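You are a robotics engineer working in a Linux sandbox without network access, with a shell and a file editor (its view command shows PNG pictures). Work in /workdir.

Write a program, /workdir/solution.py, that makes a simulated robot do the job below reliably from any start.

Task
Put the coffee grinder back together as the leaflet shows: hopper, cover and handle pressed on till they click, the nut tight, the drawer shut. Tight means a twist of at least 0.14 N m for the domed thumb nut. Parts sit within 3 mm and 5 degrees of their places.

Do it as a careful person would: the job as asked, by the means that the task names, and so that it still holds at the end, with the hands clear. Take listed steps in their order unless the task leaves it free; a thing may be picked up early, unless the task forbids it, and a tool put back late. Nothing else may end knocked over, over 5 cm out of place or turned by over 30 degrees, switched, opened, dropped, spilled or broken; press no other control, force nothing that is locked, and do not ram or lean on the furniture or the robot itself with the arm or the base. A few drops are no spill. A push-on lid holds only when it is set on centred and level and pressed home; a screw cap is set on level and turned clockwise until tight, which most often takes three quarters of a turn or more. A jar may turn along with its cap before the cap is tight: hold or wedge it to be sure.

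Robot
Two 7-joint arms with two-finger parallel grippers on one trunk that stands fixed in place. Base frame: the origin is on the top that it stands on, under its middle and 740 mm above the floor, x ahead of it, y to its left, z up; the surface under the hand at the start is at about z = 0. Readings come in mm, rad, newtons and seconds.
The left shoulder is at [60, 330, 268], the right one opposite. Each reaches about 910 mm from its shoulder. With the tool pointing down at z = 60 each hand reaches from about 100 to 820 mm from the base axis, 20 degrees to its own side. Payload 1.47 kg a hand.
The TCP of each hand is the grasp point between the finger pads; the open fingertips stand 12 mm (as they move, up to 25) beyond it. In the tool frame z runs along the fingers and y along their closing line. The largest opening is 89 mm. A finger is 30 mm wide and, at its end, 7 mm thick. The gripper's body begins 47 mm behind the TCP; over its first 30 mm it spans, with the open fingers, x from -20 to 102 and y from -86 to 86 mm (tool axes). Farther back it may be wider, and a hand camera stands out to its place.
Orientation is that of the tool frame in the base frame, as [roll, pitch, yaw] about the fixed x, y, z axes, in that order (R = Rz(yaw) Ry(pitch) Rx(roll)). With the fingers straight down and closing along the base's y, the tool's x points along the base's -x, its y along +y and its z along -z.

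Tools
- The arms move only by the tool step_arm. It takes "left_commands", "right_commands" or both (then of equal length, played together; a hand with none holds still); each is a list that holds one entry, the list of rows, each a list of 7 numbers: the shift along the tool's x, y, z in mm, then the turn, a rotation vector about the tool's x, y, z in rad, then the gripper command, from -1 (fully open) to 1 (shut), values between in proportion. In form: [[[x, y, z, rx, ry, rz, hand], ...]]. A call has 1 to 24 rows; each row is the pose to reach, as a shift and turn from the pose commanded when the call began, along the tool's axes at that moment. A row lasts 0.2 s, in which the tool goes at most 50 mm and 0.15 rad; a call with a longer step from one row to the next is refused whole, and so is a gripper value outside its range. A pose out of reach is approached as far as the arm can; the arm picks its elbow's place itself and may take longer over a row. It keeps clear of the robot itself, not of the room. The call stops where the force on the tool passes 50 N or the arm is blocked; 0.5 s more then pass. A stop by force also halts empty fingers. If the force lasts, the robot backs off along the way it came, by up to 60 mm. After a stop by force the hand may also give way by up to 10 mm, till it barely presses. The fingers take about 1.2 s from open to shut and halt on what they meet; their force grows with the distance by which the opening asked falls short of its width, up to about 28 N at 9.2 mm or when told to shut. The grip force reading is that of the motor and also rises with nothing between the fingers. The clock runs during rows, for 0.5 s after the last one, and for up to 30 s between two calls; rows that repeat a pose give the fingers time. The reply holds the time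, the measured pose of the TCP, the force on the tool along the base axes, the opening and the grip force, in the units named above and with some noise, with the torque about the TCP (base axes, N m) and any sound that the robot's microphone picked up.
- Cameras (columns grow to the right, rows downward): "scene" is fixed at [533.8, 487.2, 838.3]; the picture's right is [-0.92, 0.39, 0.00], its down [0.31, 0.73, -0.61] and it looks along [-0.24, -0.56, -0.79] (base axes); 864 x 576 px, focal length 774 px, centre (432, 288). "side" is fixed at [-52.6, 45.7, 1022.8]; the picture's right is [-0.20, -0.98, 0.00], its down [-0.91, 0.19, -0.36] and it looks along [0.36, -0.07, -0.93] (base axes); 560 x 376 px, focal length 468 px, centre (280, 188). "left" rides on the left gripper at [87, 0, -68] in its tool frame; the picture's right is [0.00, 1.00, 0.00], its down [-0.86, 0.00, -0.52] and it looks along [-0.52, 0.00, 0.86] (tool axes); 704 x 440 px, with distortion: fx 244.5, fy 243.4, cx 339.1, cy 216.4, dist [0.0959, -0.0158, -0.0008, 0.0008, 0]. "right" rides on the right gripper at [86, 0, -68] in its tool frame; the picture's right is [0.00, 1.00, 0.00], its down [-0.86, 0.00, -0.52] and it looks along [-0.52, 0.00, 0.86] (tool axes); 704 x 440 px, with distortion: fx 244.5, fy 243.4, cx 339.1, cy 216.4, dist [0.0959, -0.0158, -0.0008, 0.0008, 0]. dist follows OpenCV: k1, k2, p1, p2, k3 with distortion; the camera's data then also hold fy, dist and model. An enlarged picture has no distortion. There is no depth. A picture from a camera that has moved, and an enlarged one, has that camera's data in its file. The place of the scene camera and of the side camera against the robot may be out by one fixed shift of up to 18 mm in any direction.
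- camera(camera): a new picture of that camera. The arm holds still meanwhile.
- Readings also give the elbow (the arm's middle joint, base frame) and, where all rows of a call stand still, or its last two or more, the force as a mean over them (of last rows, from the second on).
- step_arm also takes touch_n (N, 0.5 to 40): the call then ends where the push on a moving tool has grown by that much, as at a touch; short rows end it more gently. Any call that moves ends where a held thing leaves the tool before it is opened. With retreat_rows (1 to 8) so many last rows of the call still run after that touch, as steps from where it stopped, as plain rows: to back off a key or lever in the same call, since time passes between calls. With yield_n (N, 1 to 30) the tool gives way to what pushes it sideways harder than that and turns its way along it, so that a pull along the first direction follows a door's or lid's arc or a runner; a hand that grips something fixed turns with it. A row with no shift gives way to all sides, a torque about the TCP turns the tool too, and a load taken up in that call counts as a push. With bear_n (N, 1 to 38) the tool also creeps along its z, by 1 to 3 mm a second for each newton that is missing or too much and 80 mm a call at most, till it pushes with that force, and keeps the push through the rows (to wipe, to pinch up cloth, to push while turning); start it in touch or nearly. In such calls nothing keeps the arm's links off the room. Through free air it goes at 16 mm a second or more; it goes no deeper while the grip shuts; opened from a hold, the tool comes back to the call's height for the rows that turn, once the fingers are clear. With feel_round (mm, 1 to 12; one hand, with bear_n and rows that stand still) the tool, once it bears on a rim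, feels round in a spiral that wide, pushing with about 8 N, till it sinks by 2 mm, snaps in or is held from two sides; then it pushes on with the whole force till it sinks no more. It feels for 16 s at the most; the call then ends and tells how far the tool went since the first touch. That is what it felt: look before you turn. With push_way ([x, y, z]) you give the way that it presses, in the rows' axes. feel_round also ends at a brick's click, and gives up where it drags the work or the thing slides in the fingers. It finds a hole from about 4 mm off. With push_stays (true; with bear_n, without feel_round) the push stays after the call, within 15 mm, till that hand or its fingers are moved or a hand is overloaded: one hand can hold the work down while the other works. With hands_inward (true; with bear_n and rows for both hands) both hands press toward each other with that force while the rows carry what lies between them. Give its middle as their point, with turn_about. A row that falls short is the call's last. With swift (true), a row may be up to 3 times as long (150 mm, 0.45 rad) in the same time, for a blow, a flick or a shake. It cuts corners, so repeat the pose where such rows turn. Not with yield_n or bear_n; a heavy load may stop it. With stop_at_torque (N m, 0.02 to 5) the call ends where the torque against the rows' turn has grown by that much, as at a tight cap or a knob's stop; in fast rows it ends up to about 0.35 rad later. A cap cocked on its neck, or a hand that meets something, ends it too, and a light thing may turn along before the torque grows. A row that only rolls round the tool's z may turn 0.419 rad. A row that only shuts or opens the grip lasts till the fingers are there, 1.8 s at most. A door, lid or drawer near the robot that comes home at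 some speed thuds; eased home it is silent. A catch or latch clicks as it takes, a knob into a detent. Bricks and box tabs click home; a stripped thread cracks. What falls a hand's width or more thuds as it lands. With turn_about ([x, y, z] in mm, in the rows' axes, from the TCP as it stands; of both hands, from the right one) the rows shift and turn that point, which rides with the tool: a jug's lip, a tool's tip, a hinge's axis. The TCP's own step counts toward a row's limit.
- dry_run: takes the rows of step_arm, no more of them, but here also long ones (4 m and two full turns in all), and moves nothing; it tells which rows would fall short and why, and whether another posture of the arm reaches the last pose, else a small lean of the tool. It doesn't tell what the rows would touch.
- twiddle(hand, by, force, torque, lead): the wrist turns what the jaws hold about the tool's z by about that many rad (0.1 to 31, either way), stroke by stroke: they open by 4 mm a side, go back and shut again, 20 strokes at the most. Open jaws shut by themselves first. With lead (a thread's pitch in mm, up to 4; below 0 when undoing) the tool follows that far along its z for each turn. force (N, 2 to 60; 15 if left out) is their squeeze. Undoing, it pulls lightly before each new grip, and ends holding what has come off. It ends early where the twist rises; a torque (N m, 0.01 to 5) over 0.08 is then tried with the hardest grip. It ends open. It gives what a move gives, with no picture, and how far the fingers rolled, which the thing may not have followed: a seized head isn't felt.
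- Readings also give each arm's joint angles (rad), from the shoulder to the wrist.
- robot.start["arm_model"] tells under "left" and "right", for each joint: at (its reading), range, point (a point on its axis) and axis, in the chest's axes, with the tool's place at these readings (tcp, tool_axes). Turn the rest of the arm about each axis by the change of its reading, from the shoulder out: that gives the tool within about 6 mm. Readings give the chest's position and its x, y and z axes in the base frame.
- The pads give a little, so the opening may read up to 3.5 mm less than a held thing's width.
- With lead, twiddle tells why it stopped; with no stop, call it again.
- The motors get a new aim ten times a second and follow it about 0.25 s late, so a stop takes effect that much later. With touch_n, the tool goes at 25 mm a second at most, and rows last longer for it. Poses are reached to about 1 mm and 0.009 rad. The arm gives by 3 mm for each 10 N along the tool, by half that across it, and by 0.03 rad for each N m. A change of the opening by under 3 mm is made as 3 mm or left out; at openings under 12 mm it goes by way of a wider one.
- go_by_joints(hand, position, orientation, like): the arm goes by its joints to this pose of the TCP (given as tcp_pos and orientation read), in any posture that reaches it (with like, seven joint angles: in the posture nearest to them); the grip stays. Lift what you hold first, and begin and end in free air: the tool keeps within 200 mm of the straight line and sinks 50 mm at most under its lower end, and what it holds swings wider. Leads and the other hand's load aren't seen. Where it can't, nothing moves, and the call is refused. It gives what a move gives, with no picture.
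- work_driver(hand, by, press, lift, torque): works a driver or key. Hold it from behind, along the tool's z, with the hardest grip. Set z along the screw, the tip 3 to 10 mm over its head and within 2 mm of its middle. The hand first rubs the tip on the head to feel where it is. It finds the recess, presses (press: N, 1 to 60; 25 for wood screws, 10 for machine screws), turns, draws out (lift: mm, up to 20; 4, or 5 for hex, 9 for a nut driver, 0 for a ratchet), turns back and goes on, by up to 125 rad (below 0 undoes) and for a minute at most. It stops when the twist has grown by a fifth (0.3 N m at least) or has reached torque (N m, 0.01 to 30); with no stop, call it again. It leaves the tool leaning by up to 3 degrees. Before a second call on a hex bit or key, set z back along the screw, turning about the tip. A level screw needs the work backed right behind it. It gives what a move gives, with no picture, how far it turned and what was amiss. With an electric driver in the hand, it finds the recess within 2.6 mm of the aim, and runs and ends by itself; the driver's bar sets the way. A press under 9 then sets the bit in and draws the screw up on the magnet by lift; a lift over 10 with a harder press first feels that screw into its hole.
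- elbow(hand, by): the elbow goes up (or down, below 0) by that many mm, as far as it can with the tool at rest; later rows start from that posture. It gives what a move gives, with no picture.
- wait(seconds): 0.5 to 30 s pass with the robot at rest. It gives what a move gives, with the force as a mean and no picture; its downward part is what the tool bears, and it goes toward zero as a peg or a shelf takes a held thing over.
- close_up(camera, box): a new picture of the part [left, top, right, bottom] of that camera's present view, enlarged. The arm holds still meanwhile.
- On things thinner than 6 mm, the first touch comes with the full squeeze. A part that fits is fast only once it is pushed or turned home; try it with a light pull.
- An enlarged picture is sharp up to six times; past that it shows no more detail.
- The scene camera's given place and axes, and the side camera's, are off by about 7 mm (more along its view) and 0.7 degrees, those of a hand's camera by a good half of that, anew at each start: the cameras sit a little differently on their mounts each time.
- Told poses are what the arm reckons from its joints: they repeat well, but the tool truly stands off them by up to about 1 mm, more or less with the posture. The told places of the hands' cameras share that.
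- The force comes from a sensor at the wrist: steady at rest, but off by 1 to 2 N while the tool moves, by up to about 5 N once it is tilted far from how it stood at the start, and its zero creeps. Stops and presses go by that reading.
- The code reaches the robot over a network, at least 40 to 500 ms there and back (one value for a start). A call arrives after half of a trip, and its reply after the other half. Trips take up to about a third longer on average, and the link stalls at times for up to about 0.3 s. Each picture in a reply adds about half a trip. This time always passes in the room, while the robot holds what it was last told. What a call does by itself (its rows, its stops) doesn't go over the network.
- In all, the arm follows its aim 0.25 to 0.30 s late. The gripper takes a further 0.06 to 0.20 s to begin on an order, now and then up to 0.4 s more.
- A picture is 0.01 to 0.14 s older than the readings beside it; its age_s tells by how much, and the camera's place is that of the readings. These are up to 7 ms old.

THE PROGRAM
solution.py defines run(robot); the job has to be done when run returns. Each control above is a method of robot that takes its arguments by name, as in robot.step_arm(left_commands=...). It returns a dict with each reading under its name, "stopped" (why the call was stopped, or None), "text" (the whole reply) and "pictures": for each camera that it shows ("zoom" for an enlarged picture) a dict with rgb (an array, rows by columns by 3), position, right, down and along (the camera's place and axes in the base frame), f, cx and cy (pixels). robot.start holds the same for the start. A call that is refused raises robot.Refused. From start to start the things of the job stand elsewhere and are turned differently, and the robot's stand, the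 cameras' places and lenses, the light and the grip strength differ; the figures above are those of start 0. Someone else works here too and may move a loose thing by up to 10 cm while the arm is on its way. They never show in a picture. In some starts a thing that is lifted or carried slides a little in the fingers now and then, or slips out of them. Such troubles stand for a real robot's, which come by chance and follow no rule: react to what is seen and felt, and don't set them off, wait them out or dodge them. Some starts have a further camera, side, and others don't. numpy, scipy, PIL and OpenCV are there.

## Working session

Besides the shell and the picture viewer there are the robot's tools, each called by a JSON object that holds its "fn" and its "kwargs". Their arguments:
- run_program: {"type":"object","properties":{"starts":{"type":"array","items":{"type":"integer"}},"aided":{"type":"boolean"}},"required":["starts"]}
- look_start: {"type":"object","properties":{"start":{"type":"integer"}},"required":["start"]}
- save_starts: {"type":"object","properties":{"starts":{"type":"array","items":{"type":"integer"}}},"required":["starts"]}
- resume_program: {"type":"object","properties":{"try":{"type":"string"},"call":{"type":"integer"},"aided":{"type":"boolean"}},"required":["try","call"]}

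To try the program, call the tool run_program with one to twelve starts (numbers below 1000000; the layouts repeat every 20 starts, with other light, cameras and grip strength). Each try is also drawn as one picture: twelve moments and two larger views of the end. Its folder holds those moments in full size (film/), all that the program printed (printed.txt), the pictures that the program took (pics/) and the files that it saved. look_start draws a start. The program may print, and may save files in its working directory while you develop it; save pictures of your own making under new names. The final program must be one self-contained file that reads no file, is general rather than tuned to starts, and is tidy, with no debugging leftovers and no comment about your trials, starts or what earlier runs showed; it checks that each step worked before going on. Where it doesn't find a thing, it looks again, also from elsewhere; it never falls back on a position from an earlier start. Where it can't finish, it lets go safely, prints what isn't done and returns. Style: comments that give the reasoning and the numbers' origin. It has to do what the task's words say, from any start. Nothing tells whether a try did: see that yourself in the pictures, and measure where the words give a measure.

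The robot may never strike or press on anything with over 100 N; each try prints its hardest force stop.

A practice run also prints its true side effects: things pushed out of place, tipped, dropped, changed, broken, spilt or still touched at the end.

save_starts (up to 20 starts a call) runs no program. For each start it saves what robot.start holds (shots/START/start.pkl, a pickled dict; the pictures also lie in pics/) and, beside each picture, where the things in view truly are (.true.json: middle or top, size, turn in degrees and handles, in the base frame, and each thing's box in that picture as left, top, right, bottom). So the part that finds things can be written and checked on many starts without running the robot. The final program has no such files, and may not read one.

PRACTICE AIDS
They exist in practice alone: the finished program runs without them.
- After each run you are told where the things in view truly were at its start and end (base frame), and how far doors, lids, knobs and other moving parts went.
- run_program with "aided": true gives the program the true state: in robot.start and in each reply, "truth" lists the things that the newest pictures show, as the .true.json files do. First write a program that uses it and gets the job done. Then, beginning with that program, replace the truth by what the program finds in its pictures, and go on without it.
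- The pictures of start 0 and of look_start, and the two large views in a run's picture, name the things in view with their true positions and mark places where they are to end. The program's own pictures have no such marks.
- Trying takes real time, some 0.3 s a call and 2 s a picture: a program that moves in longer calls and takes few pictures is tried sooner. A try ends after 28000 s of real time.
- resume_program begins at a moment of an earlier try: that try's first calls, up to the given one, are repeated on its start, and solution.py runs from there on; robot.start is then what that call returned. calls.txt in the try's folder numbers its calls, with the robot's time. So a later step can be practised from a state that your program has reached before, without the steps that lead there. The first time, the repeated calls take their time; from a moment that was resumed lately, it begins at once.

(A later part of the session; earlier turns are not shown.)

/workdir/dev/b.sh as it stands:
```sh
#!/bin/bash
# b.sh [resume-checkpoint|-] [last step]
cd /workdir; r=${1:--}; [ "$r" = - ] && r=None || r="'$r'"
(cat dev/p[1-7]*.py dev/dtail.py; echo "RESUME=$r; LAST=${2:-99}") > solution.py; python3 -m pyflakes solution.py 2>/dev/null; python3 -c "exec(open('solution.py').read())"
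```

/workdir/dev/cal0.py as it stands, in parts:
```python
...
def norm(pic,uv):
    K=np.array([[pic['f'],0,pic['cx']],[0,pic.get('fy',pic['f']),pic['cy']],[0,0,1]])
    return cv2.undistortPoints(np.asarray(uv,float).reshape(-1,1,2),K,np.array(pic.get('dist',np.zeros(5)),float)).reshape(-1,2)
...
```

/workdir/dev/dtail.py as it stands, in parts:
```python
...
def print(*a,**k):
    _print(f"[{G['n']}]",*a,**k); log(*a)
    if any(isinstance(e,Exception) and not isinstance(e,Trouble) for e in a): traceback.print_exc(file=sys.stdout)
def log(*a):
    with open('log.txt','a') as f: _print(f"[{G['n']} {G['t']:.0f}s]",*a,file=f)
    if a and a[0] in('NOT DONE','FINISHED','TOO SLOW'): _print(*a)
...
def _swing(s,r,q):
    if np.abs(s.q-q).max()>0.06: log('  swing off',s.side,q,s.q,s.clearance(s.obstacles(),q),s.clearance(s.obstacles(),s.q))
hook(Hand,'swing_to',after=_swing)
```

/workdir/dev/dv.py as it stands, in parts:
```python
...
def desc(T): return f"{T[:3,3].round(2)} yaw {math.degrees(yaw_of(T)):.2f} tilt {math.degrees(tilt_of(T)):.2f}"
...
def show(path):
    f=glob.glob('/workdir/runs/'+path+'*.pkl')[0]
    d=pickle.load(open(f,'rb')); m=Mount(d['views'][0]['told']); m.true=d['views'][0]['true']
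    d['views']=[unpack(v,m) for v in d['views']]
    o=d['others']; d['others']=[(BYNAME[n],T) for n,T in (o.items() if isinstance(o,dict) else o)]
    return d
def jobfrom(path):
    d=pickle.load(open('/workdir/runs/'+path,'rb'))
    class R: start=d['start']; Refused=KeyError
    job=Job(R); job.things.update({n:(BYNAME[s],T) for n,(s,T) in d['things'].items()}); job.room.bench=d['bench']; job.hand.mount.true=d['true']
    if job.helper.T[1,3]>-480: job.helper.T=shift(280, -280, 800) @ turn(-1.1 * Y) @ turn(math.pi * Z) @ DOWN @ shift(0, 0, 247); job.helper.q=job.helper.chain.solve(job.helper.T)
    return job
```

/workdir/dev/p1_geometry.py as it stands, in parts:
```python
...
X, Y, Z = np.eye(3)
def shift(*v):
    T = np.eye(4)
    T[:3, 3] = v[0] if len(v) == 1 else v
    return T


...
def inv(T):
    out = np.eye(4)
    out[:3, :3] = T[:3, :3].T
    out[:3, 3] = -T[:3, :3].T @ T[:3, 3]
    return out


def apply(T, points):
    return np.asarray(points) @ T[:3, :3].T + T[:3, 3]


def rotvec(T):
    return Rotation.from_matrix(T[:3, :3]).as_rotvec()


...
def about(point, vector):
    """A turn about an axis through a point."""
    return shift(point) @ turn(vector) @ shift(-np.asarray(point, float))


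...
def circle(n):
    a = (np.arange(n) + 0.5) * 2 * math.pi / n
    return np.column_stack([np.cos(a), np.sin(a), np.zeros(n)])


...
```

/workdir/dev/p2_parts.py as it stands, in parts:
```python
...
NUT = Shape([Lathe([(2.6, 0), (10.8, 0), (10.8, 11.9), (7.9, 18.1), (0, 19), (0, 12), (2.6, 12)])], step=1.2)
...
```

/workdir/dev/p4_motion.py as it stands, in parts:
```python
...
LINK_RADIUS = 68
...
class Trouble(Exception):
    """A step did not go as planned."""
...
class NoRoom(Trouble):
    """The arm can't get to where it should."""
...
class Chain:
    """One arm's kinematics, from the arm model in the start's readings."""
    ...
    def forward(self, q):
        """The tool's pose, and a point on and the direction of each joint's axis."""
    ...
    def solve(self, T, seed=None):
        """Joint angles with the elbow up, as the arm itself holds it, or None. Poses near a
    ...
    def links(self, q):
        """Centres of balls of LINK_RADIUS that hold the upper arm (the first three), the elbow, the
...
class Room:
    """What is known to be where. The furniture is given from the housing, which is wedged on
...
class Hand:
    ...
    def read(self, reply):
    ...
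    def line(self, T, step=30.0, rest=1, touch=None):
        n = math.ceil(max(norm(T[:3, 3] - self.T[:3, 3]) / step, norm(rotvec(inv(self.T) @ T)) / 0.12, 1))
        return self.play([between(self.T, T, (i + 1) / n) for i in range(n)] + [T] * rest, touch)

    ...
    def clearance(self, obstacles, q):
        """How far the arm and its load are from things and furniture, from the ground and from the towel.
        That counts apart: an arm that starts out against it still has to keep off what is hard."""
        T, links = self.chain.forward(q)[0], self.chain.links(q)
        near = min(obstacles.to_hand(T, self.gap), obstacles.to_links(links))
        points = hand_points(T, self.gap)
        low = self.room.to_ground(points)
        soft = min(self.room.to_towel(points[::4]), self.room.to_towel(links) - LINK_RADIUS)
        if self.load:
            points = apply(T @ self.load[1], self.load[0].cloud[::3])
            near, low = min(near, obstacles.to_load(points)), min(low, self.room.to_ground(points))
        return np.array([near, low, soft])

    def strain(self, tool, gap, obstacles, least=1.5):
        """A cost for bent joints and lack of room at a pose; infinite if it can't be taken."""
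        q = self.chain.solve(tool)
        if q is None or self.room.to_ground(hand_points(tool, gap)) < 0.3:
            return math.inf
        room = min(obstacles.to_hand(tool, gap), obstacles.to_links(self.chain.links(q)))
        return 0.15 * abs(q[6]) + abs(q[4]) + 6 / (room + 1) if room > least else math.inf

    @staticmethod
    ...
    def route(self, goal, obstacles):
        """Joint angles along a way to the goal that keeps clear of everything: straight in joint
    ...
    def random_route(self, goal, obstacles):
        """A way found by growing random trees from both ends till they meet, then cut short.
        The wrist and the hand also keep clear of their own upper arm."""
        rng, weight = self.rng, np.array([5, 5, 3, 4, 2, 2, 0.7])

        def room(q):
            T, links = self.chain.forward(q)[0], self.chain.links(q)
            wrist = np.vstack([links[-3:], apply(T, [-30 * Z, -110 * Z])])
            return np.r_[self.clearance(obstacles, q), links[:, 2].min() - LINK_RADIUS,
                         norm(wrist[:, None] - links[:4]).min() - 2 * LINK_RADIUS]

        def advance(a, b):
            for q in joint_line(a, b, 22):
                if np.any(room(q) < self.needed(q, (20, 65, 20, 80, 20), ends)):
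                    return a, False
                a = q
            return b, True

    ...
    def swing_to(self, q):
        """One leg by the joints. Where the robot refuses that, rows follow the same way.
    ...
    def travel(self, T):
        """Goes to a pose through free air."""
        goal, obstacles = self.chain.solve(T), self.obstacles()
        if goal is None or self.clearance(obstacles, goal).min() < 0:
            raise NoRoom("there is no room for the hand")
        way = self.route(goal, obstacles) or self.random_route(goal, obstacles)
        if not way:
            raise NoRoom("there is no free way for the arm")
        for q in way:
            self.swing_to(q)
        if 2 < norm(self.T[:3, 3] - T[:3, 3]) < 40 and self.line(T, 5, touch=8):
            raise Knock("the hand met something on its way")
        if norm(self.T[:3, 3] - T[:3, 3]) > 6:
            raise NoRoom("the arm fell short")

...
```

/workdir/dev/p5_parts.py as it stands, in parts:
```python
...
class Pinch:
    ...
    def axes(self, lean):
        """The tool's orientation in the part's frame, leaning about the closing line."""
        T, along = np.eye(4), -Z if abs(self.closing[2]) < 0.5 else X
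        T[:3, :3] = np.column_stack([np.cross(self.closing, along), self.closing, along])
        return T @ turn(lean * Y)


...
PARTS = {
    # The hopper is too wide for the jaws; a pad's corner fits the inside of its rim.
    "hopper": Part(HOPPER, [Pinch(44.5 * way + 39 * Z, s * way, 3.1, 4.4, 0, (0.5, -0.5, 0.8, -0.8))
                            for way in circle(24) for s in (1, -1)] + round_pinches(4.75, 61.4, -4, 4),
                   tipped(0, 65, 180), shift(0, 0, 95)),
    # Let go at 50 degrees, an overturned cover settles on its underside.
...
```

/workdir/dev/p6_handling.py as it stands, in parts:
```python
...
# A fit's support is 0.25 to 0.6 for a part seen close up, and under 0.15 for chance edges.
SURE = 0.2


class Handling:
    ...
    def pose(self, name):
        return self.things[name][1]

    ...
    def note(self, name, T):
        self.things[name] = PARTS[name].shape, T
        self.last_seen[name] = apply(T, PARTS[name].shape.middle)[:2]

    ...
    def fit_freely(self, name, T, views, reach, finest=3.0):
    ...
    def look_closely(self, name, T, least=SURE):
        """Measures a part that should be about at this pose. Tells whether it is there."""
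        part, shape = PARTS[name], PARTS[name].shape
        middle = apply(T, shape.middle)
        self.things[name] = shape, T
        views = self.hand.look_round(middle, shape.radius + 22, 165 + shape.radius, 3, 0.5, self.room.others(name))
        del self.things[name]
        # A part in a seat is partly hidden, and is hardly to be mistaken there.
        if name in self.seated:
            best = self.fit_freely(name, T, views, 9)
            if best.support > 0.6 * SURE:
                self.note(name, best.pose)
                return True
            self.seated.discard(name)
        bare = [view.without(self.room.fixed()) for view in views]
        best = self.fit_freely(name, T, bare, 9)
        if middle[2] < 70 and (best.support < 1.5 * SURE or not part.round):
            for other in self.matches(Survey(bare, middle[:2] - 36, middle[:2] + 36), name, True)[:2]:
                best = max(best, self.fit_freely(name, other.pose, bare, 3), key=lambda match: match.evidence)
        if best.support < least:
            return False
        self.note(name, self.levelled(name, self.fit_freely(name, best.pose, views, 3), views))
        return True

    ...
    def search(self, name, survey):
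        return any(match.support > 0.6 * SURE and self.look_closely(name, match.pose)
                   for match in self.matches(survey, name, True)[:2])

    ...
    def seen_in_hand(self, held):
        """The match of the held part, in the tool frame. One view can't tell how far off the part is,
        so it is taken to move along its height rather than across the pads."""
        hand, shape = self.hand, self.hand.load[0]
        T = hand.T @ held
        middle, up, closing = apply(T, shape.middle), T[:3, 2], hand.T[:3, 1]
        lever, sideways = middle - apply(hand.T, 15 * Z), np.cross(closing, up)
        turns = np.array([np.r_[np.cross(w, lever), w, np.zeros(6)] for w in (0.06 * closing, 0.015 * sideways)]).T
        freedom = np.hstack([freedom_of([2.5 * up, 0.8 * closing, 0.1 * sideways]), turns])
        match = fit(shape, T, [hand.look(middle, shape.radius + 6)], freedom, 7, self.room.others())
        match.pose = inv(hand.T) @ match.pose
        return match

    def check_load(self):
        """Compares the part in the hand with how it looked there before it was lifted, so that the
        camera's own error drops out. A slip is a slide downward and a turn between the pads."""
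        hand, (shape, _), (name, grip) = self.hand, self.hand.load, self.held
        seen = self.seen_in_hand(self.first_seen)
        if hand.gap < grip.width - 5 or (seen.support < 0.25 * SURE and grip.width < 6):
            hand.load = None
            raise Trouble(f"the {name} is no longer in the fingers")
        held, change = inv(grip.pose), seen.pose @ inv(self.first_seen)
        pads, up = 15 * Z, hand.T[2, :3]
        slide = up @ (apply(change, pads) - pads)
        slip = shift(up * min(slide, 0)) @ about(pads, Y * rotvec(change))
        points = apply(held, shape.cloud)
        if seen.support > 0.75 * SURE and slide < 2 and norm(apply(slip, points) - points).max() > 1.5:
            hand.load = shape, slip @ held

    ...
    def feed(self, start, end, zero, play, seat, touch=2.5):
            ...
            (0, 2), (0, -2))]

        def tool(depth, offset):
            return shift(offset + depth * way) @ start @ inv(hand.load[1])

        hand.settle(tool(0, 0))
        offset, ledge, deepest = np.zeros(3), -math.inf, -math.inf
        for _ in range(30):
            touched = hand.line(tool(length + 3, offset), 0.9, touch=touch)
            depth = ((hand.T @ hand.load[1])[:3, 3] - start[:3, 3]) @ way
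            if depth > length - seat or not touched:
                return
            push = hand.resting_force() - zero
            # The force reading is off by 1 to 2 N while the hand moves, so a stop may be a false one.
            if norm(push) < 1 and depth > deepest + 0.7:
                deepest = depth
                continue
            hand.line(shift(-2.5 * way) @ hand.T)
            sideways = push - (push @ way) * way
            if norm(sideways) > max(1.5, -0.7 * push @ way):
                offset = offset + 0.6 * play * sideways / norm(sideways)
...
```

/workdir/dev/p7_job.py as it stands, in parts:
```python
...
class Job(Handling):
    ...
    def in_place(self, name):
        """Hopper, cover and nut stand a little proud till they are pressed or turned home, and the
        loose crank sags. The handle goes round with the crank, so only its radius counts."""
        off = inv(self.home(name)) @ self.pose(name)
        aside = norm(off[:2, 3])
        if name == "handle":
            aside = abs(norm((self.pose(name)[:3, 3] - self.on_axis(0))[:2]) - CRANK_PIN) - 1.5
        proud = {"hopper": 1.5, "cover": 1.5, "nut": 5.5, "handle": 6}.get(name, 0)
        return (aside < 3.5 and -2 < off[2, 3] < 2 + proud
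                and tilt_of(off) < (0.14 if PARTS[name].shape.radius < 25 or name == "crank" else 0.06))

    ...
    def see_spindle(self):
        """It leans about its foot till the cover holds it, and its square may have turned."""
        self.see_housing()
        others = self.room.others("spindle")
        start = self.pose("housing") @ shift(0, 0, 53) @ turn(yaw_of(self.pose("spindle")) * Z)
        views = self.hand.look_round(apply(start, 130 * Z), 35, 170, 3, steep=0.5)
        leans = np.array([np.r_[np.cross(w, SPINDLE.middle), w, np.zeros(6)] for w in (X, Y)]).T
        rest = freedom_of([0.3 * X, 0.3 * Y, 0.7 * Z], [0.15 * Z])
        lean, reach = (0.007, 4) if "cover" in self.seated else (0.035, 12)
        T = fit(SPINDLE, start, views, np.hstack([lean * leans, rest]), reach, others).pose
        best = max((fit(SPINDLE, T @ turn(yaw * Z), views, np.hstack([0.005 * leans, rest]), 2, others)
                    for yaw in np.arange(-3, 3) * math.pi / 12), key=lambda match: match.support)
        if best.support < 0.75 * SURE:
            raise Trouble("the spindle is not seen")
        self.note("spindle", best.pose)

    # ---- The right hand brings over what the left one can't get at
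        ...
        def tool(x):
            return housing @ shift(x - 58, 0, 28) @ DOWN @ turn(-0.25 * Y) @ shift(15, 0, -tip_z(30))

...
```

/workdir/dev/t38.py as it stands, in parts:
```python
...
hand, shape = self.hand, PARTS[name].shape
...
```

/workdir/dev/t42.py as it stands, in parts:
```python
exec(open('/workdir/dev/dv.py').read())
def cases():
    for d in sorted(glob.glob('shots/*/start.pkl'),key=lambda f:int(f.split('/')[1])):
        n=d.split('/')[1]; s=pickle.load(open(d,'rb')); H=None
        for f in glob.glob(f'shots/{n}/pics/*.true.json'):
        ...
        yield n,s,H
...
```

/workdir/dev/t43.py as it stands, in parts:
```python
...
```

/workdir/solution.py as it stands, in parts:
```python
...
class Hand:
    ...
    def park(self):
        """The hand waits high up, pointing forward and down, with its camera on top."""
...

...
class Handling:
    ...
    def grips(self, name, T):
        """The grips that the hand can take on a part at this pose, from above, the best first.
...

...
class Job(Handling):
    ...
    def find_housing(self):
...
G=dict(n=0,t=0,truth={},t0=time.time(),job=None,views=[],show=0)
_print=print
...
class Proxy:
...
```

```bash
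cd /workdir; cat > dev/t47.py <<'E'
exec(open('/workdir/dev/dv.py').read())
import re
np.set_printoptions(suppress=True,precision=2,linewidth=220)
s=pickle.load(open('shots/1001/start.pkl','rb'))
c=Chain(s,'right')
D=[(p,g,why) for q0,p,g,why in pickle.load(open('runs/057_start29/data.pkl','rb'))]
for r in('056_start29','056_start1001'):
    rows=[[np.array(x.split(),float) for x in re.findall(r'\[([^\]]*)\]',l)] for l in open(f'runs/{r}/printed.txt') if l.startswith('plan')]
    D+=[(a[0],b[2],None) for a,b in zip(rows,rows[1:])]
def sw(q):
    T,P,A=c.forward(q); S,E,W=P[1],P[3],P[5]; u=(W-S)/norm(W-S); e=E-S-((E-S)@u)*u; up=Z-(Z@u)*u
    return math.degrees(math.acos(e@up/norm(e)/norm(up))), norm(e)*norm(up)-e[2], E[2]-W[2], A[3][2]
for p,g,why in sorted(D,key=lambda d:sw(d[0])[0]):
    off=np.abs(p-g).max()
    if not why: print('X' if off>0.12 else ' ',p[:4],f'{off:.2f}',np.array(sw(p)),np.array(sw(g))[:2] if off>.06 else '')
E
python3 dev/t47.py
```

```text
  [-1.61  0.06 -1.14  2.65] 0.02 [  3.14   0.43 270.66  -0.05] 
  [-1.74  0.06 -1.37  2.35] 0.02 [  3.51   0.48 188.81  -0.06] 
  [ 0.08 -0.85  0.09  2.14] 0.01 [  13.01    1.88 -168.28   -0.07] 
  [-1.31 -0.28 -1.05  2.56] 0.01 [ 14.5    8.58 200.36   0.24] 
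  [-1.59 -0.28 -1.18  2.26] 0.02 [ 16.45   9.48 118.91   0.26] 
  [-1.01 -0.29 -1.17  2.13] 0.03 [17.73 10.01 73.69  0.26] 
  [-0.77 -0.29 -1.65  1.95] 0.01 [18.68 10.46 60.95  0.28] 
  [-1.65 -0.31 -1.22  2.12] 0.02 [19.3  11.84 72.55  0.29] 
  [-1.34 -0.38 -0.94  2.34] 0.02 [ 20.05  13.97 104.     0.3 ] 
  [-1.15 -0.43 -0.89  2.73] 0.00 [ 20.09  16.89 202.14   0.33] 
  [-1.09 -0.48 -0.71  2.42] 0.03 [21.32 15.33 83.16  0.3 ] 
  [-0.89 -0.36 -1.24  2.18] 0.02 [22.31 16.41 85.53  0.33] 
  [-1.1  -0.43 -0.9   2.27] 0.02 [23.14 17.23 64.61  0.33] 
  [-1.32 -0.42 -1.25  2.41] 0.03 [ 24.17  22.14 150.77   0.38] 
  [-1.83  0.43 -1.52  2.58] 0.02 [ 24.77  25.81 231.22  -0.42] 
  [-0.53 -0.37 -1.73  1.71] 0.01 [25.29 15.78 -8.26  0.36] 
  [-0.69 -0.43 -1.69  2.02] 0.02 [26.49 22.5  89.32  0.41] 
  [-0.92 -0.53 -1.1   2.65] 0.02 [ 28.48  32.96 175.84   0.45] 
  [-0.09 -0.54 -1.94  1.76] 0.02 [30.84 26.62 55.85  0.48] 
  [-1.28 -0.58 -1.37  2.65] 0.02 [ 33.29  46.11 195.54   0.54] 
  [-0.72 -0.56 -0.89  2.1 ] 0.03 [ 33.76  30.19 -21.98   0.41] 
  [-1.07 -0.61 -1.03  2.47] 0.01 [34.05 41.64 99.19  0.5 ] 
  [-0.85 -0.54 -0.89  1.97] 0.05 [ 34.74  28.57 -58.03   0.4 ] 
  [-0.69 -0.54 -1.4   2.04] 0.00 [35.27 37.76 42.77  0.51] 
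  [-0.26 -0.55 -1.32  2.01] 0.01 [36.32 38.31 20.58  0.5 ] 
  [-1.1  -0.63 -1.55  2.56] 0.04 [ 36.43  54.33 193.91   0.59] 
  [-0.67 -0.6  -1.53  2.15] 0.00 [36.97 46.14 93.34  0.56] 
  [-0.99 -0.56 -1.43  1.94] 0.01 [37.33 39.68 18.25  0.52] 
  [-0.1  -0.61 -1.58  2.05] 0.01 [38.19 46.95 76.12  0.57] 
  [-0.36 -0.69 -1.88  1.78] 0.05 [39.4 44.3 63.6  0.6] 
  [-0.09 -0.55 -1.26  1.81] 0.03 [ 39.83  37.82 -51.02   0.5 ] 
  [-1.26 -0.75 -1.19  2.89] 0.02 [ 39.91  67.81 187.66   0.63] 
  [-0.4  -0.69 -1.7   1.88] 0.01 [42.78 53.86 50.76  0.64] 
  [-0.51 -0.62 -1.26  1.89] 0.01 [ 43.35  48.14 -33.64   0.55] 
  [-0.29 -0.62 -1.21  1.77] 0.01 [ 45.93  46.75 -80.56   0.54] 
  [-0.71 -0.76 -1.43  2.29] 0.03 [46.18 75.4  91.71  0.68] 
  [-1.27 -0.79 -1.04  2.39] 0.02 [46.38 70.47 36.26  0.61] 
  [-0.09 -0.67 -1.54  1.68] 0.07 [ 46.43  51.04 -38.95   0.62] [41.59 41.26]
  [-1.4  -0.63 -1.01  1.78] 0.05 [  47.05   44.46 -113.67    0.5 ] 
  [-0.44 -0.61 -1.16  1.69] 0.10 [  47.23   44.61 -109.44    0.53] [39.42 31.21]
  [-0.51 -0.65 -1.45  1.65] 0.09 [ 47.25  49.58 -64.64   0.6 ] [40.94 37.52]
  [-1.56 -0.68 -1.07  1.89] 0.03 [ 48.38  53.99 -79.03   0.55] 
X [-0.44 -0.68 -1.13  1.87] 0.18 [ 49.04  55.94 -75.51   0.57] [35.57 29.65]
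  [-0.52 -0.81 -1.26  2.21] 0.01 [51.1  83.1  27.    0.69] 
X [-1.18 -0.78 -1.16  2.06] 0.31 [ 52.09  74.6  -30.36   0.65] [30.33 25.8 ]
  [-0.86 -0.82 -1.44  2.02] 0.04 [52.42 82.91 22.68  0.72] 
  [-0.47 -0.89 -1.68  1.76] 0.02 [54.57 80.98 22.73  0.77] 
X [-0.35 -0.76 -1.43  1.64] 0.13 [ 54.79  66.44 -71.78   0.68] [45.61 46.56]
  [-0.11 -0.84 -1.4   1.9 ] 0.01 [ 56.2   85.75 -20.89   0.73] 
  [-0.8  -0.91 -1.42  2.19] 0.00 [ 56.23 103.93  43.94   0.78] 
  [-0.47 -0.86 -1.35  1.99] 0.01 [ 56.31  90.46 -10.7    0.74] 
X [-0.7  -0.84 -1.06  2.05] 0.32 [ 56.89  82.9  -64.45   0.65] [33.35 28.98]
X [-0.31 -0.76 -0.95  1.82] 0.16 [  57.17   64.23 -133.36    0.56] [46.97 43.56]
  [-0.93 -0.88 -1.33  1.95] 0.10 [ 58.73  94.53 -28.5    0.75] [51.83 74.51]
  [-1.29 -0.71 -0.93  1.6 ] 0.05 [  60.16   55.   -185.32    0.52] 
  [-0.14 -0.94 -1.45  1.78] 0.01 [ 62.31  98.88 -36.88   0.8 ] 
  [-0.44 -1.03 -1.5   2.06] 0.00 [ 63.22 124.58  27.81   0.86] 
X [-0.28 -0.85 -1.41  1.48] 0.32 [  63.76   76.33 -112.59    0.74] [41.15 32.54]
  [-0.29 -1.15 -1.73  1.83] 0.01 [ 64.99 120.96  56.94   0.9 ] 
X [-0.25 -0.88 -1.2   1.62] 0.25 [  68.01   89.97 -133.48    0.72] [49.15 48.11]
  [ 0.3  -1.13 -0.12  2.18] 0.02 [  69.12   18.62 -235.43    0.11] 
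X [-0.35 -1.09 -1.36  2.02] 0.16 [ 69.87 140.61 -27.75   0.87] [ 59.8  105.06]
X [-0.38 -1.1  -1.19  1.95] 0.43 [ 75.14 143.   -90.5    0.83] [46.1  56.11]
  [-0.63 -1.19 -1.43  1.89] 0.08 [ 75.24 154.41 -32.91   0.92] [ 69.9  135.12]
X [-0.56 -1.17 -1.15  2.14] 0.27 [ 76.62 162.79 -77.52   0.84] [59.   99.22]
X [-0.48 -1.07 -0.83  2.04] 0.35 [  77.27  121.2  -161.41    0.65] [52.41 59.71]
X [-0.44 -1.24 -1.46  1.79] 0.25 [ 77.8  156.34 -37.39   0.94] [60.61 98.35]
X [-0.56 -1.23 -1.2   2.05] 0.16 [ 80.96 176.51 -86.2    0.88] [ 70.18 136.81]
X [-0.17 -1.25 -1.29  1.8 ] 0.52 [ 83.61 168.92 -90.65   0.91] [47.84 59.19]
X [-0.59 -1.48 -1.44  1.88] 0.36 [ 89.57 212.   -42.28   0.99] [ 66.01 123.58]
X [-0.35 -1.63 -1.44  2.09] 0.33 [ 96.17 264.24 -48.46   0.99] [ 75.84 177.18]
X [-0.59 -1.53 -1.03  2.08] 0.70 [ 102.66  255.85 -169.07    0.86] [55.6  84.79]
  [-1.09 -1.   -0.77  1.17] 0.02 [ 108.54   98.57 -282.9     0.59] 
X [-0.63 -1.89 -0.91  2.02] 0.93 [ 126.43  345.49 -224.06    0.75] [ 63.62 112.25]
  [-0.9  -1.13 -0.39  1.19] 0.01 [ 142.2   124.62 -326.83    0.34] 
X [-0.66 -1.89 -0.51  1.98] 1.36 [ 145.86  344.69 -306.31    0.46] [61.47 84.81]
  [-0.05 -1.24 -0.03  2.15] 0.02 [ 162.16   44.88 -271.17    0.03] 
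  [-0.4  -1.35  0.06  2.13] 0.01 [ 164.42  103.94 -297.34   -0.06] 
  [-0.57 -1.64  0.01  1.66] 0.02 [ 179.21  264.58 -343.95   -0.01] 
  [-0.71 -1.26 -0.    1.21] 0.01 [ 179.96  152.05 -338.19    0.  ] 
```

```bash
cd /workdir; cat > dev/t48.py <<'E'
exec(open('/workdir/dev/dv.py').read())
np.set_printoptions(suppress=True,precision=2,linewidth=220)
s=pickle.load(open('shots/1001/start.pkl','rb'))
c=Chain(s,'left')
for f in sorted(glob.glob('runs/054_start1001/show_0838*.pkl')+glob.glob('runs/051_start41/show_0821*.pkl')):
    T=pickle.load(open(f,'rb'))['views'][0]['tool']; print(T.round(2))
    for dz in(0,-23,-33): 
        q=c.solve(shift(0,0,dz)@T); print(q, c.forward(q)[1][[3,5]].round().tolist())
E
python3 dev/t48.py; sed -n 836,942p runs/054_start1001/calls.txt | tail -24 | tr '\n' ';'
```

```text
[[  -0.69    0.08   -0.72  378.83]
 [   0.05    1.      0.06 -106.18]
 [   0.72    0.     -0.69  267.06]
 [   0.      0.      0.      1.  ]]
[ 0.65  0.91  0.15  0.69  0.44  2.15 -2.31] [[265.0, 165.0, 406.0], [525.0, -62.0, 475.0]]
[ 0.64  0.88  0.15  0.81  0.42  2.07 -2.35] [[262.0, 168.0, 415.0], [523.0, -64.0, 454.0]]
[ 0.64  0.87  0.15  0.85  0.42  2.05 -2.37] [[261.0, 169.0, 417.0], [522.0, -64.0, 445.0]]
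[[  -0.69    0.08   -0.72  379.35]
 [   0.06    1.      0.06 -107.16]
 [   0.72   -0.     -0.7   268.31]
 [   0.      0.      0.      1.  ]]
[ 0.65  0.92  0.15  0.67  0.44  2.16 -2.31] [[266.0, 164.0, 404.0], [525.0, -62.0, 477.0]]
[ 0.65  0.88  0.15  0.8   0.42  2.08 -2.36] [[262.0, 168.0, 414.0], [523.0, -64.0, 456.0]]
[ 0.64  0.88  0.15  0.84  0.42  2.05 -2.37] [[262.0, 169.0, 416.0], [522.0, -65.0, 446.0]]
919 1474.0 s step_arm;920 1476.0 s step_arm;921 1476.8 s step_arm;922 1479.6 s step_arm;923 1481.3 s step_arm;924 1482.4 s wait;925 1483.5 s step_arm;926 1484.3 s step_arm;927 1485.3 s step_arm;928 1486.4 s step_arm;929 1487.5 s step_arm;930 1488.9 s step_arm;931 1490.0 s wait;932 1491.0 s step_arm;933 1492.1 s step_arm;934 1493.3 s step_arm;935 1494.4 s step_arm;936 1496.1 s step_arm;937 1497.3 s step_arm;938 1498.6 s step_arm;939 1499.6 s step_arm;940 1500.7 s step_arm;941 1503.2 s go_by_joints;942 1504.6 s go_by_joints;
```

View /workdir/runs/054_start1001/film/08_1392s.png

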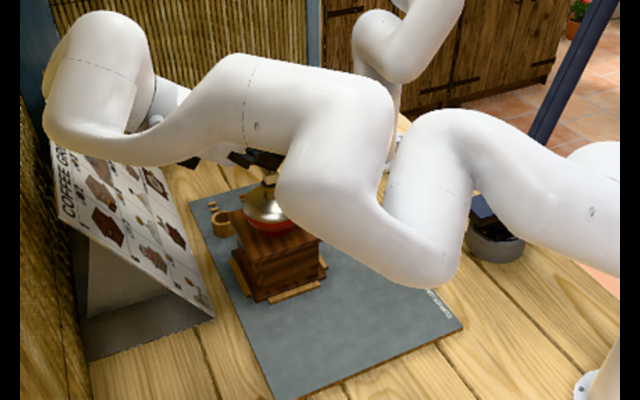

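```bash
cd /workdir; cp -r dev/p[1-7]*.py dev/old/; python3 - <<'E'
import re
def sub(f,a,b):
    s=open(f).read(); assert s.count(a)==1,(f,a,s.count(a)); open(f,'w').write(s.replace(a,b))
f='dev/p6_handling.py'
sub(f,'''        so it is taken to move along its height rather than across the pads."""
''','''        so it is taken to move along its height rather than across the pads. Nor does it show the tilt
        of a small part, which hangs in balance between the pads anyway."""
''')
sub(f,'''        turns = np.array([np.r_[np.cross(w, lever), w, np.zeros(6)] for w in (0.06 * closing, 0.015 * sideways)]).T
''','''        turns = [(0.06 if shape.radius > SMALL else 0.003) * closing, 0.015 * sideways]
        turns = np.array([np.r_[np.cross(w, lever), w, np.zeros(6)] for w in turns]).T
''')
sub(f,'''        camera's own error drops out. A slip is a slide downward and a turn between the pads."""
''','''        camera's own error drops out. A slip is a slide downward and a turn between the pads. The first
        look may have been a poor one, so a turn counts only as far as it also shows against the grip."""
''')
sub(f,'''        slip = shift(up * min(slide, 0)) @ about(pads, Y * rotvec(change))
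''','''        angle = np.median([0, rotvec(change)[1], rotvec(seen.pose @ grip.pose)[1]])
        slip = shift(up * min(slide, 0)) @ about(pads, angle * Y)
''')
sub(f,'''SURE = 0.2
''','''SURE = 0.2
SMALL = 25  # collar, washer, nut and handle fit in a ball of this radius
''')
sub(f,'''            touched = hand.line(tool(length + 3, offset), 0.9, touch=touch)
            depth = ((hand.T @ hand.load[1])[:3, 3] - start[:3, 3]) @ way
            if depth > length - seat or not touched:
                return
''','''            hand.line(tool(length + 3, offset), 0.9, touch=touch)
            depth = ((hand.T @ hand.load[1])[:3, 3] - start[:3, 3]) @ way
            if depth > length - seat:
                return
''')
sub(f,'''        # A part in a seat is partly hidden, and is hardly to be mistaken there.
        if name in self.seated:
            best = self.fit_freely(name, T, views, 9)
''','''        # A part in a seat is partly hidden, and is hardly to be mistaken there. It may also hang cocked.
        if name in self.seated:
            best = self.fit_freely(name, T, views, 9)
            for way in circle(8) if best.support < SURE and shape.radius < SMALL else ():
                cocked = about(T[:3, 3] - 5 * Z, 0.6 * way) @ T
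                cocked = self.fit_freely(name, self.fit_freely(name, cocked, views, 9).pose, views, 5)
                if cocked.support > max(best.support, 1.5 * SURE):
                    best = cocked
''')
f='dev/p7_job.py'
sub(f,'PARTS[name].shape.radius < 25 or','PARTS[name].shape.radius < SMALL or')
sub(f,'''        """It leans about its foot till the cover holds it, and its square may have turned."""
''','''        """It leans about its foot till the cover holds it, and its square may have turned. Once the
        crank is on, neither matters, and the nut may hide its tip."""
''')
sub(f,'''        if best.support < 0.75 * SURE:
            raise Trouble("the spindle is not seen")
        self.note("spindle", best.pose)
''','''        if best.support > 0.75 * SURE:
            self.note("spindle", best.pose)
        elif "crank" not in self.seated:
            raise Trouble("the spindle is not seen")
''')
f='dev/p4_motion.py'
sub(f,'''        """A cost for bent joints and lack of room at a pose; infinite if it can't be taken."""
''','''        """A cost for a twisted wrist, a stretched elbow and lack of room at a pose; infinite if it
        can't be taken."""
''')
sub(f,'''        return 0.15 * abs(q[6]) + abs(q[4]) + 6 / (room + 1) if room > least else math.inf
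''','''        cost = 0.15 * abs(q[6]) + abs(q[4]) + 2 * max(1.1 - q[3], 0)
        return cost + 6 / (room + 1) if room > least else math.inf
''')
sub(f,'''        The wrist and the hand also keep clear of their own upper arm."""
''','''        The wrist and the hand also keep clear of their own upper arm. The robot lifts an elbow that is
        swung far to one side, whatever is asked; so the elbow's axis stays within 30 degrees of level."""
''')
sub(f,'''            T, links = self.chain.forward(q)[0], self.chain.links(q)
            wrist = np.vstack([links[-3:], apply(T, [-30 * Z, -110 * Z])])
            return np.r_[self.clearance(obstacles, q), links[:, 2].min() - LINK_RADIUS,
                         norm(wrist[:, None] - links[:4]).min() - 2 * LINK_RADIUS]
''','''            (T, _, axes), links = self.chain.forward(q), self.chain.links(q)
            wrist = np.vstack([links[-3:], apply(T, [-30 * Z, -110 * Z])])
            return np.r_[self.clearance(obstacles, q), links[:, 2].min() - LINK_RADIUS,
                         norm(wrist[:, None] - links[:4]).min() - 2 * LINK_RADIUS, -100 * abs(axes[3, 2])]
''')
sub(f,'(20, 65, 20, 80, 20), ends','(20, 65, 20, 80, 20, -50), ends')
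sub(f,'''        """Goes to a pose through free air."""
        goal, obstacles = self.chain.solve(T), self.obstacles()
        if goal is None or self.clearance(obstacles, goal).min() < 0:
            raise NoRoom("there is no room for the hand")
        way = self.route(goal, obstacles) or self.random_route(goal, obstacles)
        if not way:
            raise NoRoom("there is no free way for the arm")
        for q in way:
            self.swing_to(q)
''','''        """Goes to a pose through free air. Where the elbow strays from the plan, the rest is planned anew."""
        goal, obstacles = self.chain.solve(T), self.obstacles()
        if goal is None or self.clearance(obstacles, goal).min() < 0:
            raise NoRoom("there is no room for the hand")
        for plans in itertools.count():
            way = plans < 8 and (self.route(goal, obstacles) or self.random_route(goal, obstacles))
            if not way:
                raise NoRoom("there is no free way for the arm")
            while way:
                q = way.pop(0)
                self.swing_to(q)
                if norm(self.chain.links(q) - self.chain.links(self.q)).max() > 30:
                    break
            if not way:
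                break
''')
f='dev/dtail.py'
sub(f,"if np.abs(s.q-q).max()>0.06: log('  swing off',s.side,","if norm(s.chain.links(q)-s.chain.links(s.q)).max()>20: log('  swing off',s.side,round(norm(s.chain.links(q)-s.chain.links(s.q)).max()),")
E
dev/b.sh -; python3 - <<'E'
exec(open('/workdir/dev/dv.py').read())
for n,p in PARTS.items(): print(n,round(p.shape.radius,1),end='; ')
E
cat dev/dv.py; python3 dev/t42.py
```

```text
hopper 50.9; cover 48.1; drawer 70.2; spindle 76.2; ring 30.6; crank 49.7; collar 15.4; handle 19.4; washer 11.2; nut 14.4; """dev helpers"""
import pickle,sys,time,glob,json,os
for _f in sorted(glob.glob('/workdir/dev/p[1-7]*.py')): exec(open(_f).read())
np.set_printoptions(suppress=True,precision=2,linewidth=200)
BYNAME={n:p.shape for n,p in PARTS.items()}; BYNAME.update(fixtures=FIXTURES,housing=HOUSING,runway=Job.RUNWAY)
def draw(view,items,w=600,gamma=0.75,rad=7):
    im=np.ascontiguousarray(view.rgb[:,:,::-1]); im=(255*(im/255.)**gamma).astype(np.uint8)
    k=w/im.shape[1]; im=cv2.resize(im,None,fx=k,fy=k,interpolation=cv2.INTER_AREA if k<1 else cv2.INTER_CUBIC)
    for n,(shape,T) in enumerate(items):
        P,_=shape.edges(apply(inv(T),view.camera[:3,3])); P=apply(T,P); P=P[view.shows(P,items[:n]+items[n+1:])]
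        for u in (view.project(P)+0.5)*k-0.5: cv2.circle(im,(int(u[0]*8),int(u[1]*8)),rad,[(0,255,0),(255,0,255),(255,255,0)][n%3],-1,cv2.LINE_AA,3)
    return im
def tile(ims,cols,out='/workdir/v/a.png'):
    h=max(i.shape[0] for i in ims); w=max(i.shape[1] for i in ims)
    ims=[cv2.copyMakeBorder(i,0,h-i.shape[0],0,w-i.shape[1],0) for i in ims]
    while len(ims)%cols: ims.append(np.zeros_like(ims[0]))
    cv2.imwrite(out,np.vstack([np.hstack(ims[i:i+cols]) for i in range(0,len(ims),cols)]))
def desc(T): return f"{T[:3,3].round(2)} yaw {math.degrees(yaw_of(T)):.2f} tilt {math.degrees(tilt_of(T)):.2f}"
def unpack(d,m):
    v=View.__new__(View); v.rgb=d['rgb'] if 'rgb' in d else cv2.imdecode(d['jpg'],1); v.mount=m; v.focal=d['focal']; v.centre=d['centre']; v.size=np.array(v.rgb.shape[1::-1]); v.tool=d['tool']; v.slopes={}; v.scale=d.get('scale',1.5)
    v.fingers=[Box(*zip(b.lo-2,b.hi+2)) for b in fingers(min(d['gap'],89))+PALM[:1]]; return v
def show(path):
    f=glob.glob('/workdir/runs/'+path+'*.pkl')[0]
    d=pickle.load(open(f,'rb')); m=Mount(d['views'][0]['told']); m.true=d['views'][0]['true']
    d['views']=[unpack(v,m) for v in d['views']]
    o=d['others']; d['others']=[(BYNAME[n],T) for n,T in (o.items() if isinstance(o,dict) else o)]
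    return d
def jobfrom(path):
    d=pickle.load(open('/workdir/runs/'+path,'rb'))
    class R: start=d['start']; Refused=KeyError
    job=Job(R); job.things.update({n:(BYNAME[s],T) for n,(s,T) in d['things'].items()}); job.room.bench=d['bench']; job.hand.mount.true=d['true']
    if job.helper.T[1,3]>-480: job.helper.T=shift(280, -280, 800) @ turn(-1.1 * Y) @ turn(math.pi * Z) @ DOWN @ shift(0, 0, 247); job.helper.q=job.helper.chain.solve(job.helper.T)
    return job
2 [420.0, -55.0] [ 212. -581.  308.] [ 0.7 -1.5 -0.7  2.2 -0.9  2.1 -3.1] [-131. -549.  331.] L [385.  72. 333.]
5 [420.0, -55.0] [ 202. -588.  352.] [ 0.8 -1.4 -0.6  2.1 -0.9  2.2 -3.1] [-117. -555.  348.] L [392.   4. 392.]
9 [370.0, -105.0] [ 187. -711.  268.] [ 0.9 -0.8 -1.5  1.7  2.3 -1.5 -0.5] [ -20. -530.  474.] L [384. -76. 367.]
15 [420.0, -55.0] [ 198. -589.  343.] [ 0.8 -1.5 -0.6  2.1 -0.9  2.2 -3.1] [-120. -556.  338.] L [386.  62. 314.]
1001 [370.0, -105.0] [  68. -730.  376.] [-1.1 -0.3 -0.4  1.9 -0.1  1.5  1.7] [  27. -310.  563.] L [316. -48. 397.]
1024 [420.0, -155.0] [ 392. -434.  301.] [-1.  -0.6  0.6  2.2  0.3  1.4  2.5] [  26. -214.  540.] L [390.  30. 297.]
051_start66 [ 371. -105.] [  80. -847.  267.] [-2.7  0.6  1.5  1.7 -0.6  1.4  2.1] [ -79. -451.  502.] L [387. -59. 326.]
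040_start29 [ 370. -105.] [  70. -730.  336.] [-0.9 -0.3 -0.5  2.  -0.2  1.4  1.7] [  10. -308.  561.] L [463.  -5. 359.]
052_start50 [419. -54.] [ 189. -594.  310.] [ 0.8 -1.6 -0.7  2.2 -0.9  2.3 -3.1] [-128. -558.  305.] L [462.  30. 385.]
[[-3.05 -2.02 -3.05 -0.05 -3.05 -1.66 -3.05]
 [ 3.05  2.06  3.05  3.16  3.05  3.11  3.05]]
```

```bash
cd /workdir; export OMP_NUM_THREADS=1 OPENBLAS_NUM_THREADS=1; (timeout 560 python3 dev/t43.py 2,5,9,15,1001 > /tmp/a.txt 2>&1 &) ; timeout 560 python3 dev/t43.py 051_start66,040_start29,052_start50; cat /tmp/a.txt
```

```text
051_start66 left at [ 380. -177.  366.] start room [ -8. 255.  19.] goal room [ 30. 656.  91.]
    27 28s    25 18s    27 19s    21 16s
040_start29 left at [298.  73. 363.] start room [ 16. 325. -72.] goal room [ 30. 656.  90.]
    14 10s    17 14s    19 36s    17 18s
052_start50 left at [296.  73. 363.] start room [ 28. 299.  21.] goal room [ 30. 656.  76.]
    11 6s    8 4s    19 9s    9 3s
2 left at [ 380. -177.  366.] start room [ 15. 296.   8.] goal room [ 30. 656.  77.]
    8 3s    10 7s    14 4s    24 15s
5 left at [ 382. -176.  366.] start room [ 22. 340.  -2.] goal room [ 30. 656.  77.]
    12 5s    10 5s    9 2s    15 4s
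9 left at [ 471. -123.  366.] start room [ 30. 255. -37.] goal room [ 30. 656.  90.]
    29 14s    30 17s    21 13s    15 36s
15 left at [ 380. -178.  367.] start room [ 23. 331.   8.] goal room [ 30. 656.  77.]
    10 4s    12 4s    17 4s    10 15s
1001 left at [ 379. -176.  367.] start room [  2. 364. -70.] goal room [ 30. 656.  90.]
    15 24s
```

```bash
cd /workdir; export OMP_NUM_THREADS=1 OPENBLAS_NUM_THREADS=1; cat /tmp/a.txt | tail -1; cat > dev/t49.py <<'E'
exec(open('/workdir/dev/dv.py').read())
job=jobfrom('054_start1001/ck_8.pkl')
for p in ('show_0947','show_1017','show_1076'):
    d=show('054_start1001/'+p); d0=d
    f=sorted(glob.glob('runs/054_start1001/'+p+'*.pkl'))[0]; d=show(f[5:-4])
    job.hand.look_round=lambda *a,**k: d['views']; job.seated.add('nut'); t=time.time()
    print(job.look_closely('nut',d['T']), desc(job.pose('nut')) if 'nut' in job.things else '',apply(job.pose('nut'),NUT.middle) if 'nut' in job.things else '',time.time()-t)
E
python3 dev/t49.py
cat > dev/t50.py <<'E'
exec(open('/workdir/dev/dv.py').read())
import re
# replay check_load on stored pairs of in-hand fits
for r in sorted(glob.glob('runs/05[0-4]_*')):
    lf=r+'/log.txt' if os.path.exists(r+'/log.txt') else r+'/printed.txt'
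    L=open(lf).read().split('\n')
    for i,l in enumerate(L):
        m=re.match(r'\[(\d+) .*fit seen_in_hand (nut|handle|collar|washer)',l)
        if m and '  load' in L[i+1]:
            n=int(m[1]); name=m[2]
            prev=[int(re.match(r'\[(\d+)',x)[1]) for x in L[:i] if 'fit seen_in_hand '+name in x][-1]
            ds=[show(sorted(glob.glob(f'{r}/show_{k:04d}_*_{name}.pkl'))[-1][5:-4]) for k in(prev,n)]
            job=Handling.__new__(Handling)
            class H: pass
            h=job.hand=H(); job.room=Room(); held=inv(ds[0]['views'][0].tool)@ds[0]['T']; h.load=(PARTS[name].shape,held); out=[]
            start=held
            for d in ds:
                h.T=d['views'][0].tool; h.look=lambda *a: d['views'][0]; job.room.others=lambda *a: d['others']
                m=job.seen_in_hand(start); out.append(m); start=m.pose if m.support>0.15 else held
            ch=out[1].pose@inv(out[0].pose); up=h.T[2,:3]
            tz=re.search(r'TRUE \[(.*?)\]',l); tz=float(tz[1].split(',')[2]) if tz else np.nan
            print(r[5:],name,f'{out[0].support:.2f} {out[1].support:.2f} slide {up@(apply(ch,15*Z)-15*Z):.1f} true {tz-apply(h.T@held,PARTS[name].shape.middle)[2]:.1f}')
E
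python3 dev/t50.py
```

```text
    15 24sTrue [ 368.18 -106.43  211.69] yaw -165.43 tilt 43.24 [ 363.5  -101.93  218.63] 1.8733599185943604
True [ 367.98 -106.43  212.27] yaw -156.94 tilt 43.77 [ 363.24 -101.89  219.14] 1.7360477447509766
True [ 368.   -106.46  211.52] yaw -157.34 tilt 42.58 [ 363.38 -102.    218.53] 1.6867852210998535
050_start52 collar 0.50 0.43 slide 0.0 true -0.3
050_start52 washer 0.44 0.54 slide -0.0 true 0.1
050_start52 nut 0.36 0.28 slide -1.9 true -0.7
050_start52 handle 0.53 0.61 slide -0.2 true -0.5
050_start62 collar 0.50 0.40 slide -0.1 true -0.0
050_start62 washer 0.45 0.50 slide 0.0 true 0.4
050_start62 nut 0.42 0.41 slide 0.0 true 0.7
050_start62 handle 0.51 0.56 slide -0.1 true 0.1
051_start41 collar 0.37 0.36 slide -0.5 true -1.6
051_start41 washer 0.40 0.54 slide -0.1 true 0.0
051_start41 nut 0.42 0.40 slide -0.4 true 0.5
051_start41 handle 0.58 0.61 slide -0.2 true 0.5
051_start53 collar 0.44 0.46 slide -0.1 true -0.1
051_start53 washer 0.46 0.51 slide 0.0 true 0.5
051_start53 nut 0.35 0.32 slide 0.0 true 0.6
051_start53 handle 0.44 0.54 slide -0.5 true -1.3
051_start56 handle 0.41 0.59 slide -0.3 true 0.2
051_start56 collar 0.45 0.45 slide -0.1 true 0.4
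051_start56 washer 0.45 0.55 slide -0.0 true -0.4
051_start56 nut 0.34 0.33 slide -1.5 true -2.3
051_start56 handle 0.49 0.58 slide -0.1 true 0.3
051_start66 collar 0.51 0.45 slide 0.0 true 0.0
051_start66 washer 0.49 0.53 slide -0.1 true 1.0
051_start66 nut 0.27 0.38 slide -0.3 true -0.1
051_start66 handle 0.44 0.47 slide -0.1 true 0.3
052_start43 collar 0.54 0.43 slide -0.0 true 0.5
052_start43 washer 0.45 0.50 slide 0.1 true -0.3
052_start43 nut 0.43 0.46 slide -0.2 true -0.2
052_start43 handle 0.52 0.63 slide -0.0 true 1.2
052_start45 collar 0.49 0.44 slide 0.0 true 0.1
052_start45 washer 0.36 0.48 slide -0.1 true 0.0
052_start45 nut 0.42 0.42 slide -0.1 true 0.2
052_start45 handle 0.43 0.51 slide 0.0 true -0.1
052_start48 handle 0.53 0.61 slide 1.1 true 1.1
052_start48 collar 0.44 0.43 slide -0.0 true 0.8
052_start48 washer 0.42 0.47 slide 0.0 true 1.0
052_start48 nut 0.30 0.40 slide -0.2 true -0.0
052_start48 handle 0.52 0.56 slide -0.0 true -0.1
052_start50 collar 0.49 0.39 slide 0.0 true -0.3
052_start50 washer 0.27 0.53 slide 0.1 true 0.7
052_start54 handle 0.53 0.54 slide -0.0 true 0.0
052_start54 collar 0.50 0.41 slide -0.1 true -0.5
052_start54 washer 0.45 0.53 slide -0.2 true -0.5
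052_start54 nut 0.40 0.35 slide 0.0 true -0.6
052_start54 handle 0.50 0.58 slide -0.1 true 0.6
052_start55 collar 0.52 0.42 slide -0.0 true -0.3
052_start55 washer 0.41 0.52 slide -0.1 true 0.4
052_start55 nut 0.21 0.25 slide 0.8 true -0.4
052_start55 nut 0.42 0.48 slide -2.1 true 0.4
052_start55 handle 0.48 0.48 slide 0.1 true 0.3
054_start1001 collar 0.44 0.44 slide -0.1 true 0.7
054_start1001 washer 0.49 0.55 slide 0.0 true 1.6
054_start1001 nut 0.36 0.37 slide -0.2 true -0.6
054_start70 collar 0.50 0.44 slide -0.1 true 0.2
054_start70 washer 0.50 0.55 slide -0.1 true 1.0
054_start70 nut 0.32 0.36 slide 0.3 true -1.1
054_start70 handle 0.45 0.58 slide -0.1 true -0.3
```

```bash
cd /workdir; dev/b.sh - 0; cat >> solution.py <<'E'
def run(robot):
    job=G['job']=Job(Proxy(robot,robot.start)); job.find_housing()
    try: job.helper.park()
    except Exception as e: _print(e,job.helper.q)
    _print(''.join(l[:200] for l in open('log.txt') if 'fit' not in l), job.helper.T[:3,3])
E
cat > dev/t51.py <<'E'
exec(open('/workdir/dev/dv.py').read())
job=jobfrom('054_start1001/ck_8.pkl')
d=show(sorted(glob.glob('runs/054_start1001/show_1349*.pkl'))[-1][5:-4]); job.note('nut',d['T2'])
g=job.grips('nut',d['T2']); print([(round(x.lean,2),round(x.cost,1),x.makeshift) for x in g][:12])
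E
python3 dev/t51.py
```

```text
[(0.2, np.float64(2.9), False), (0.2, np.float64(2.9), False), (0.4, np.float64(3.0), False), (0.4, np.float64(3.0), False), (0.2, np.float64(3.0), False), (0.6, np.float64(3.1), False), (0.2, np.float64(3.1), False), (0.2, np.float64(3.1), False), (0.2, np.float64(3.2), False), (0.6, np.float64(3.2), False), (0.4, np.float64(3.2), False), (0.2, np.float64(3.3), False)]
```

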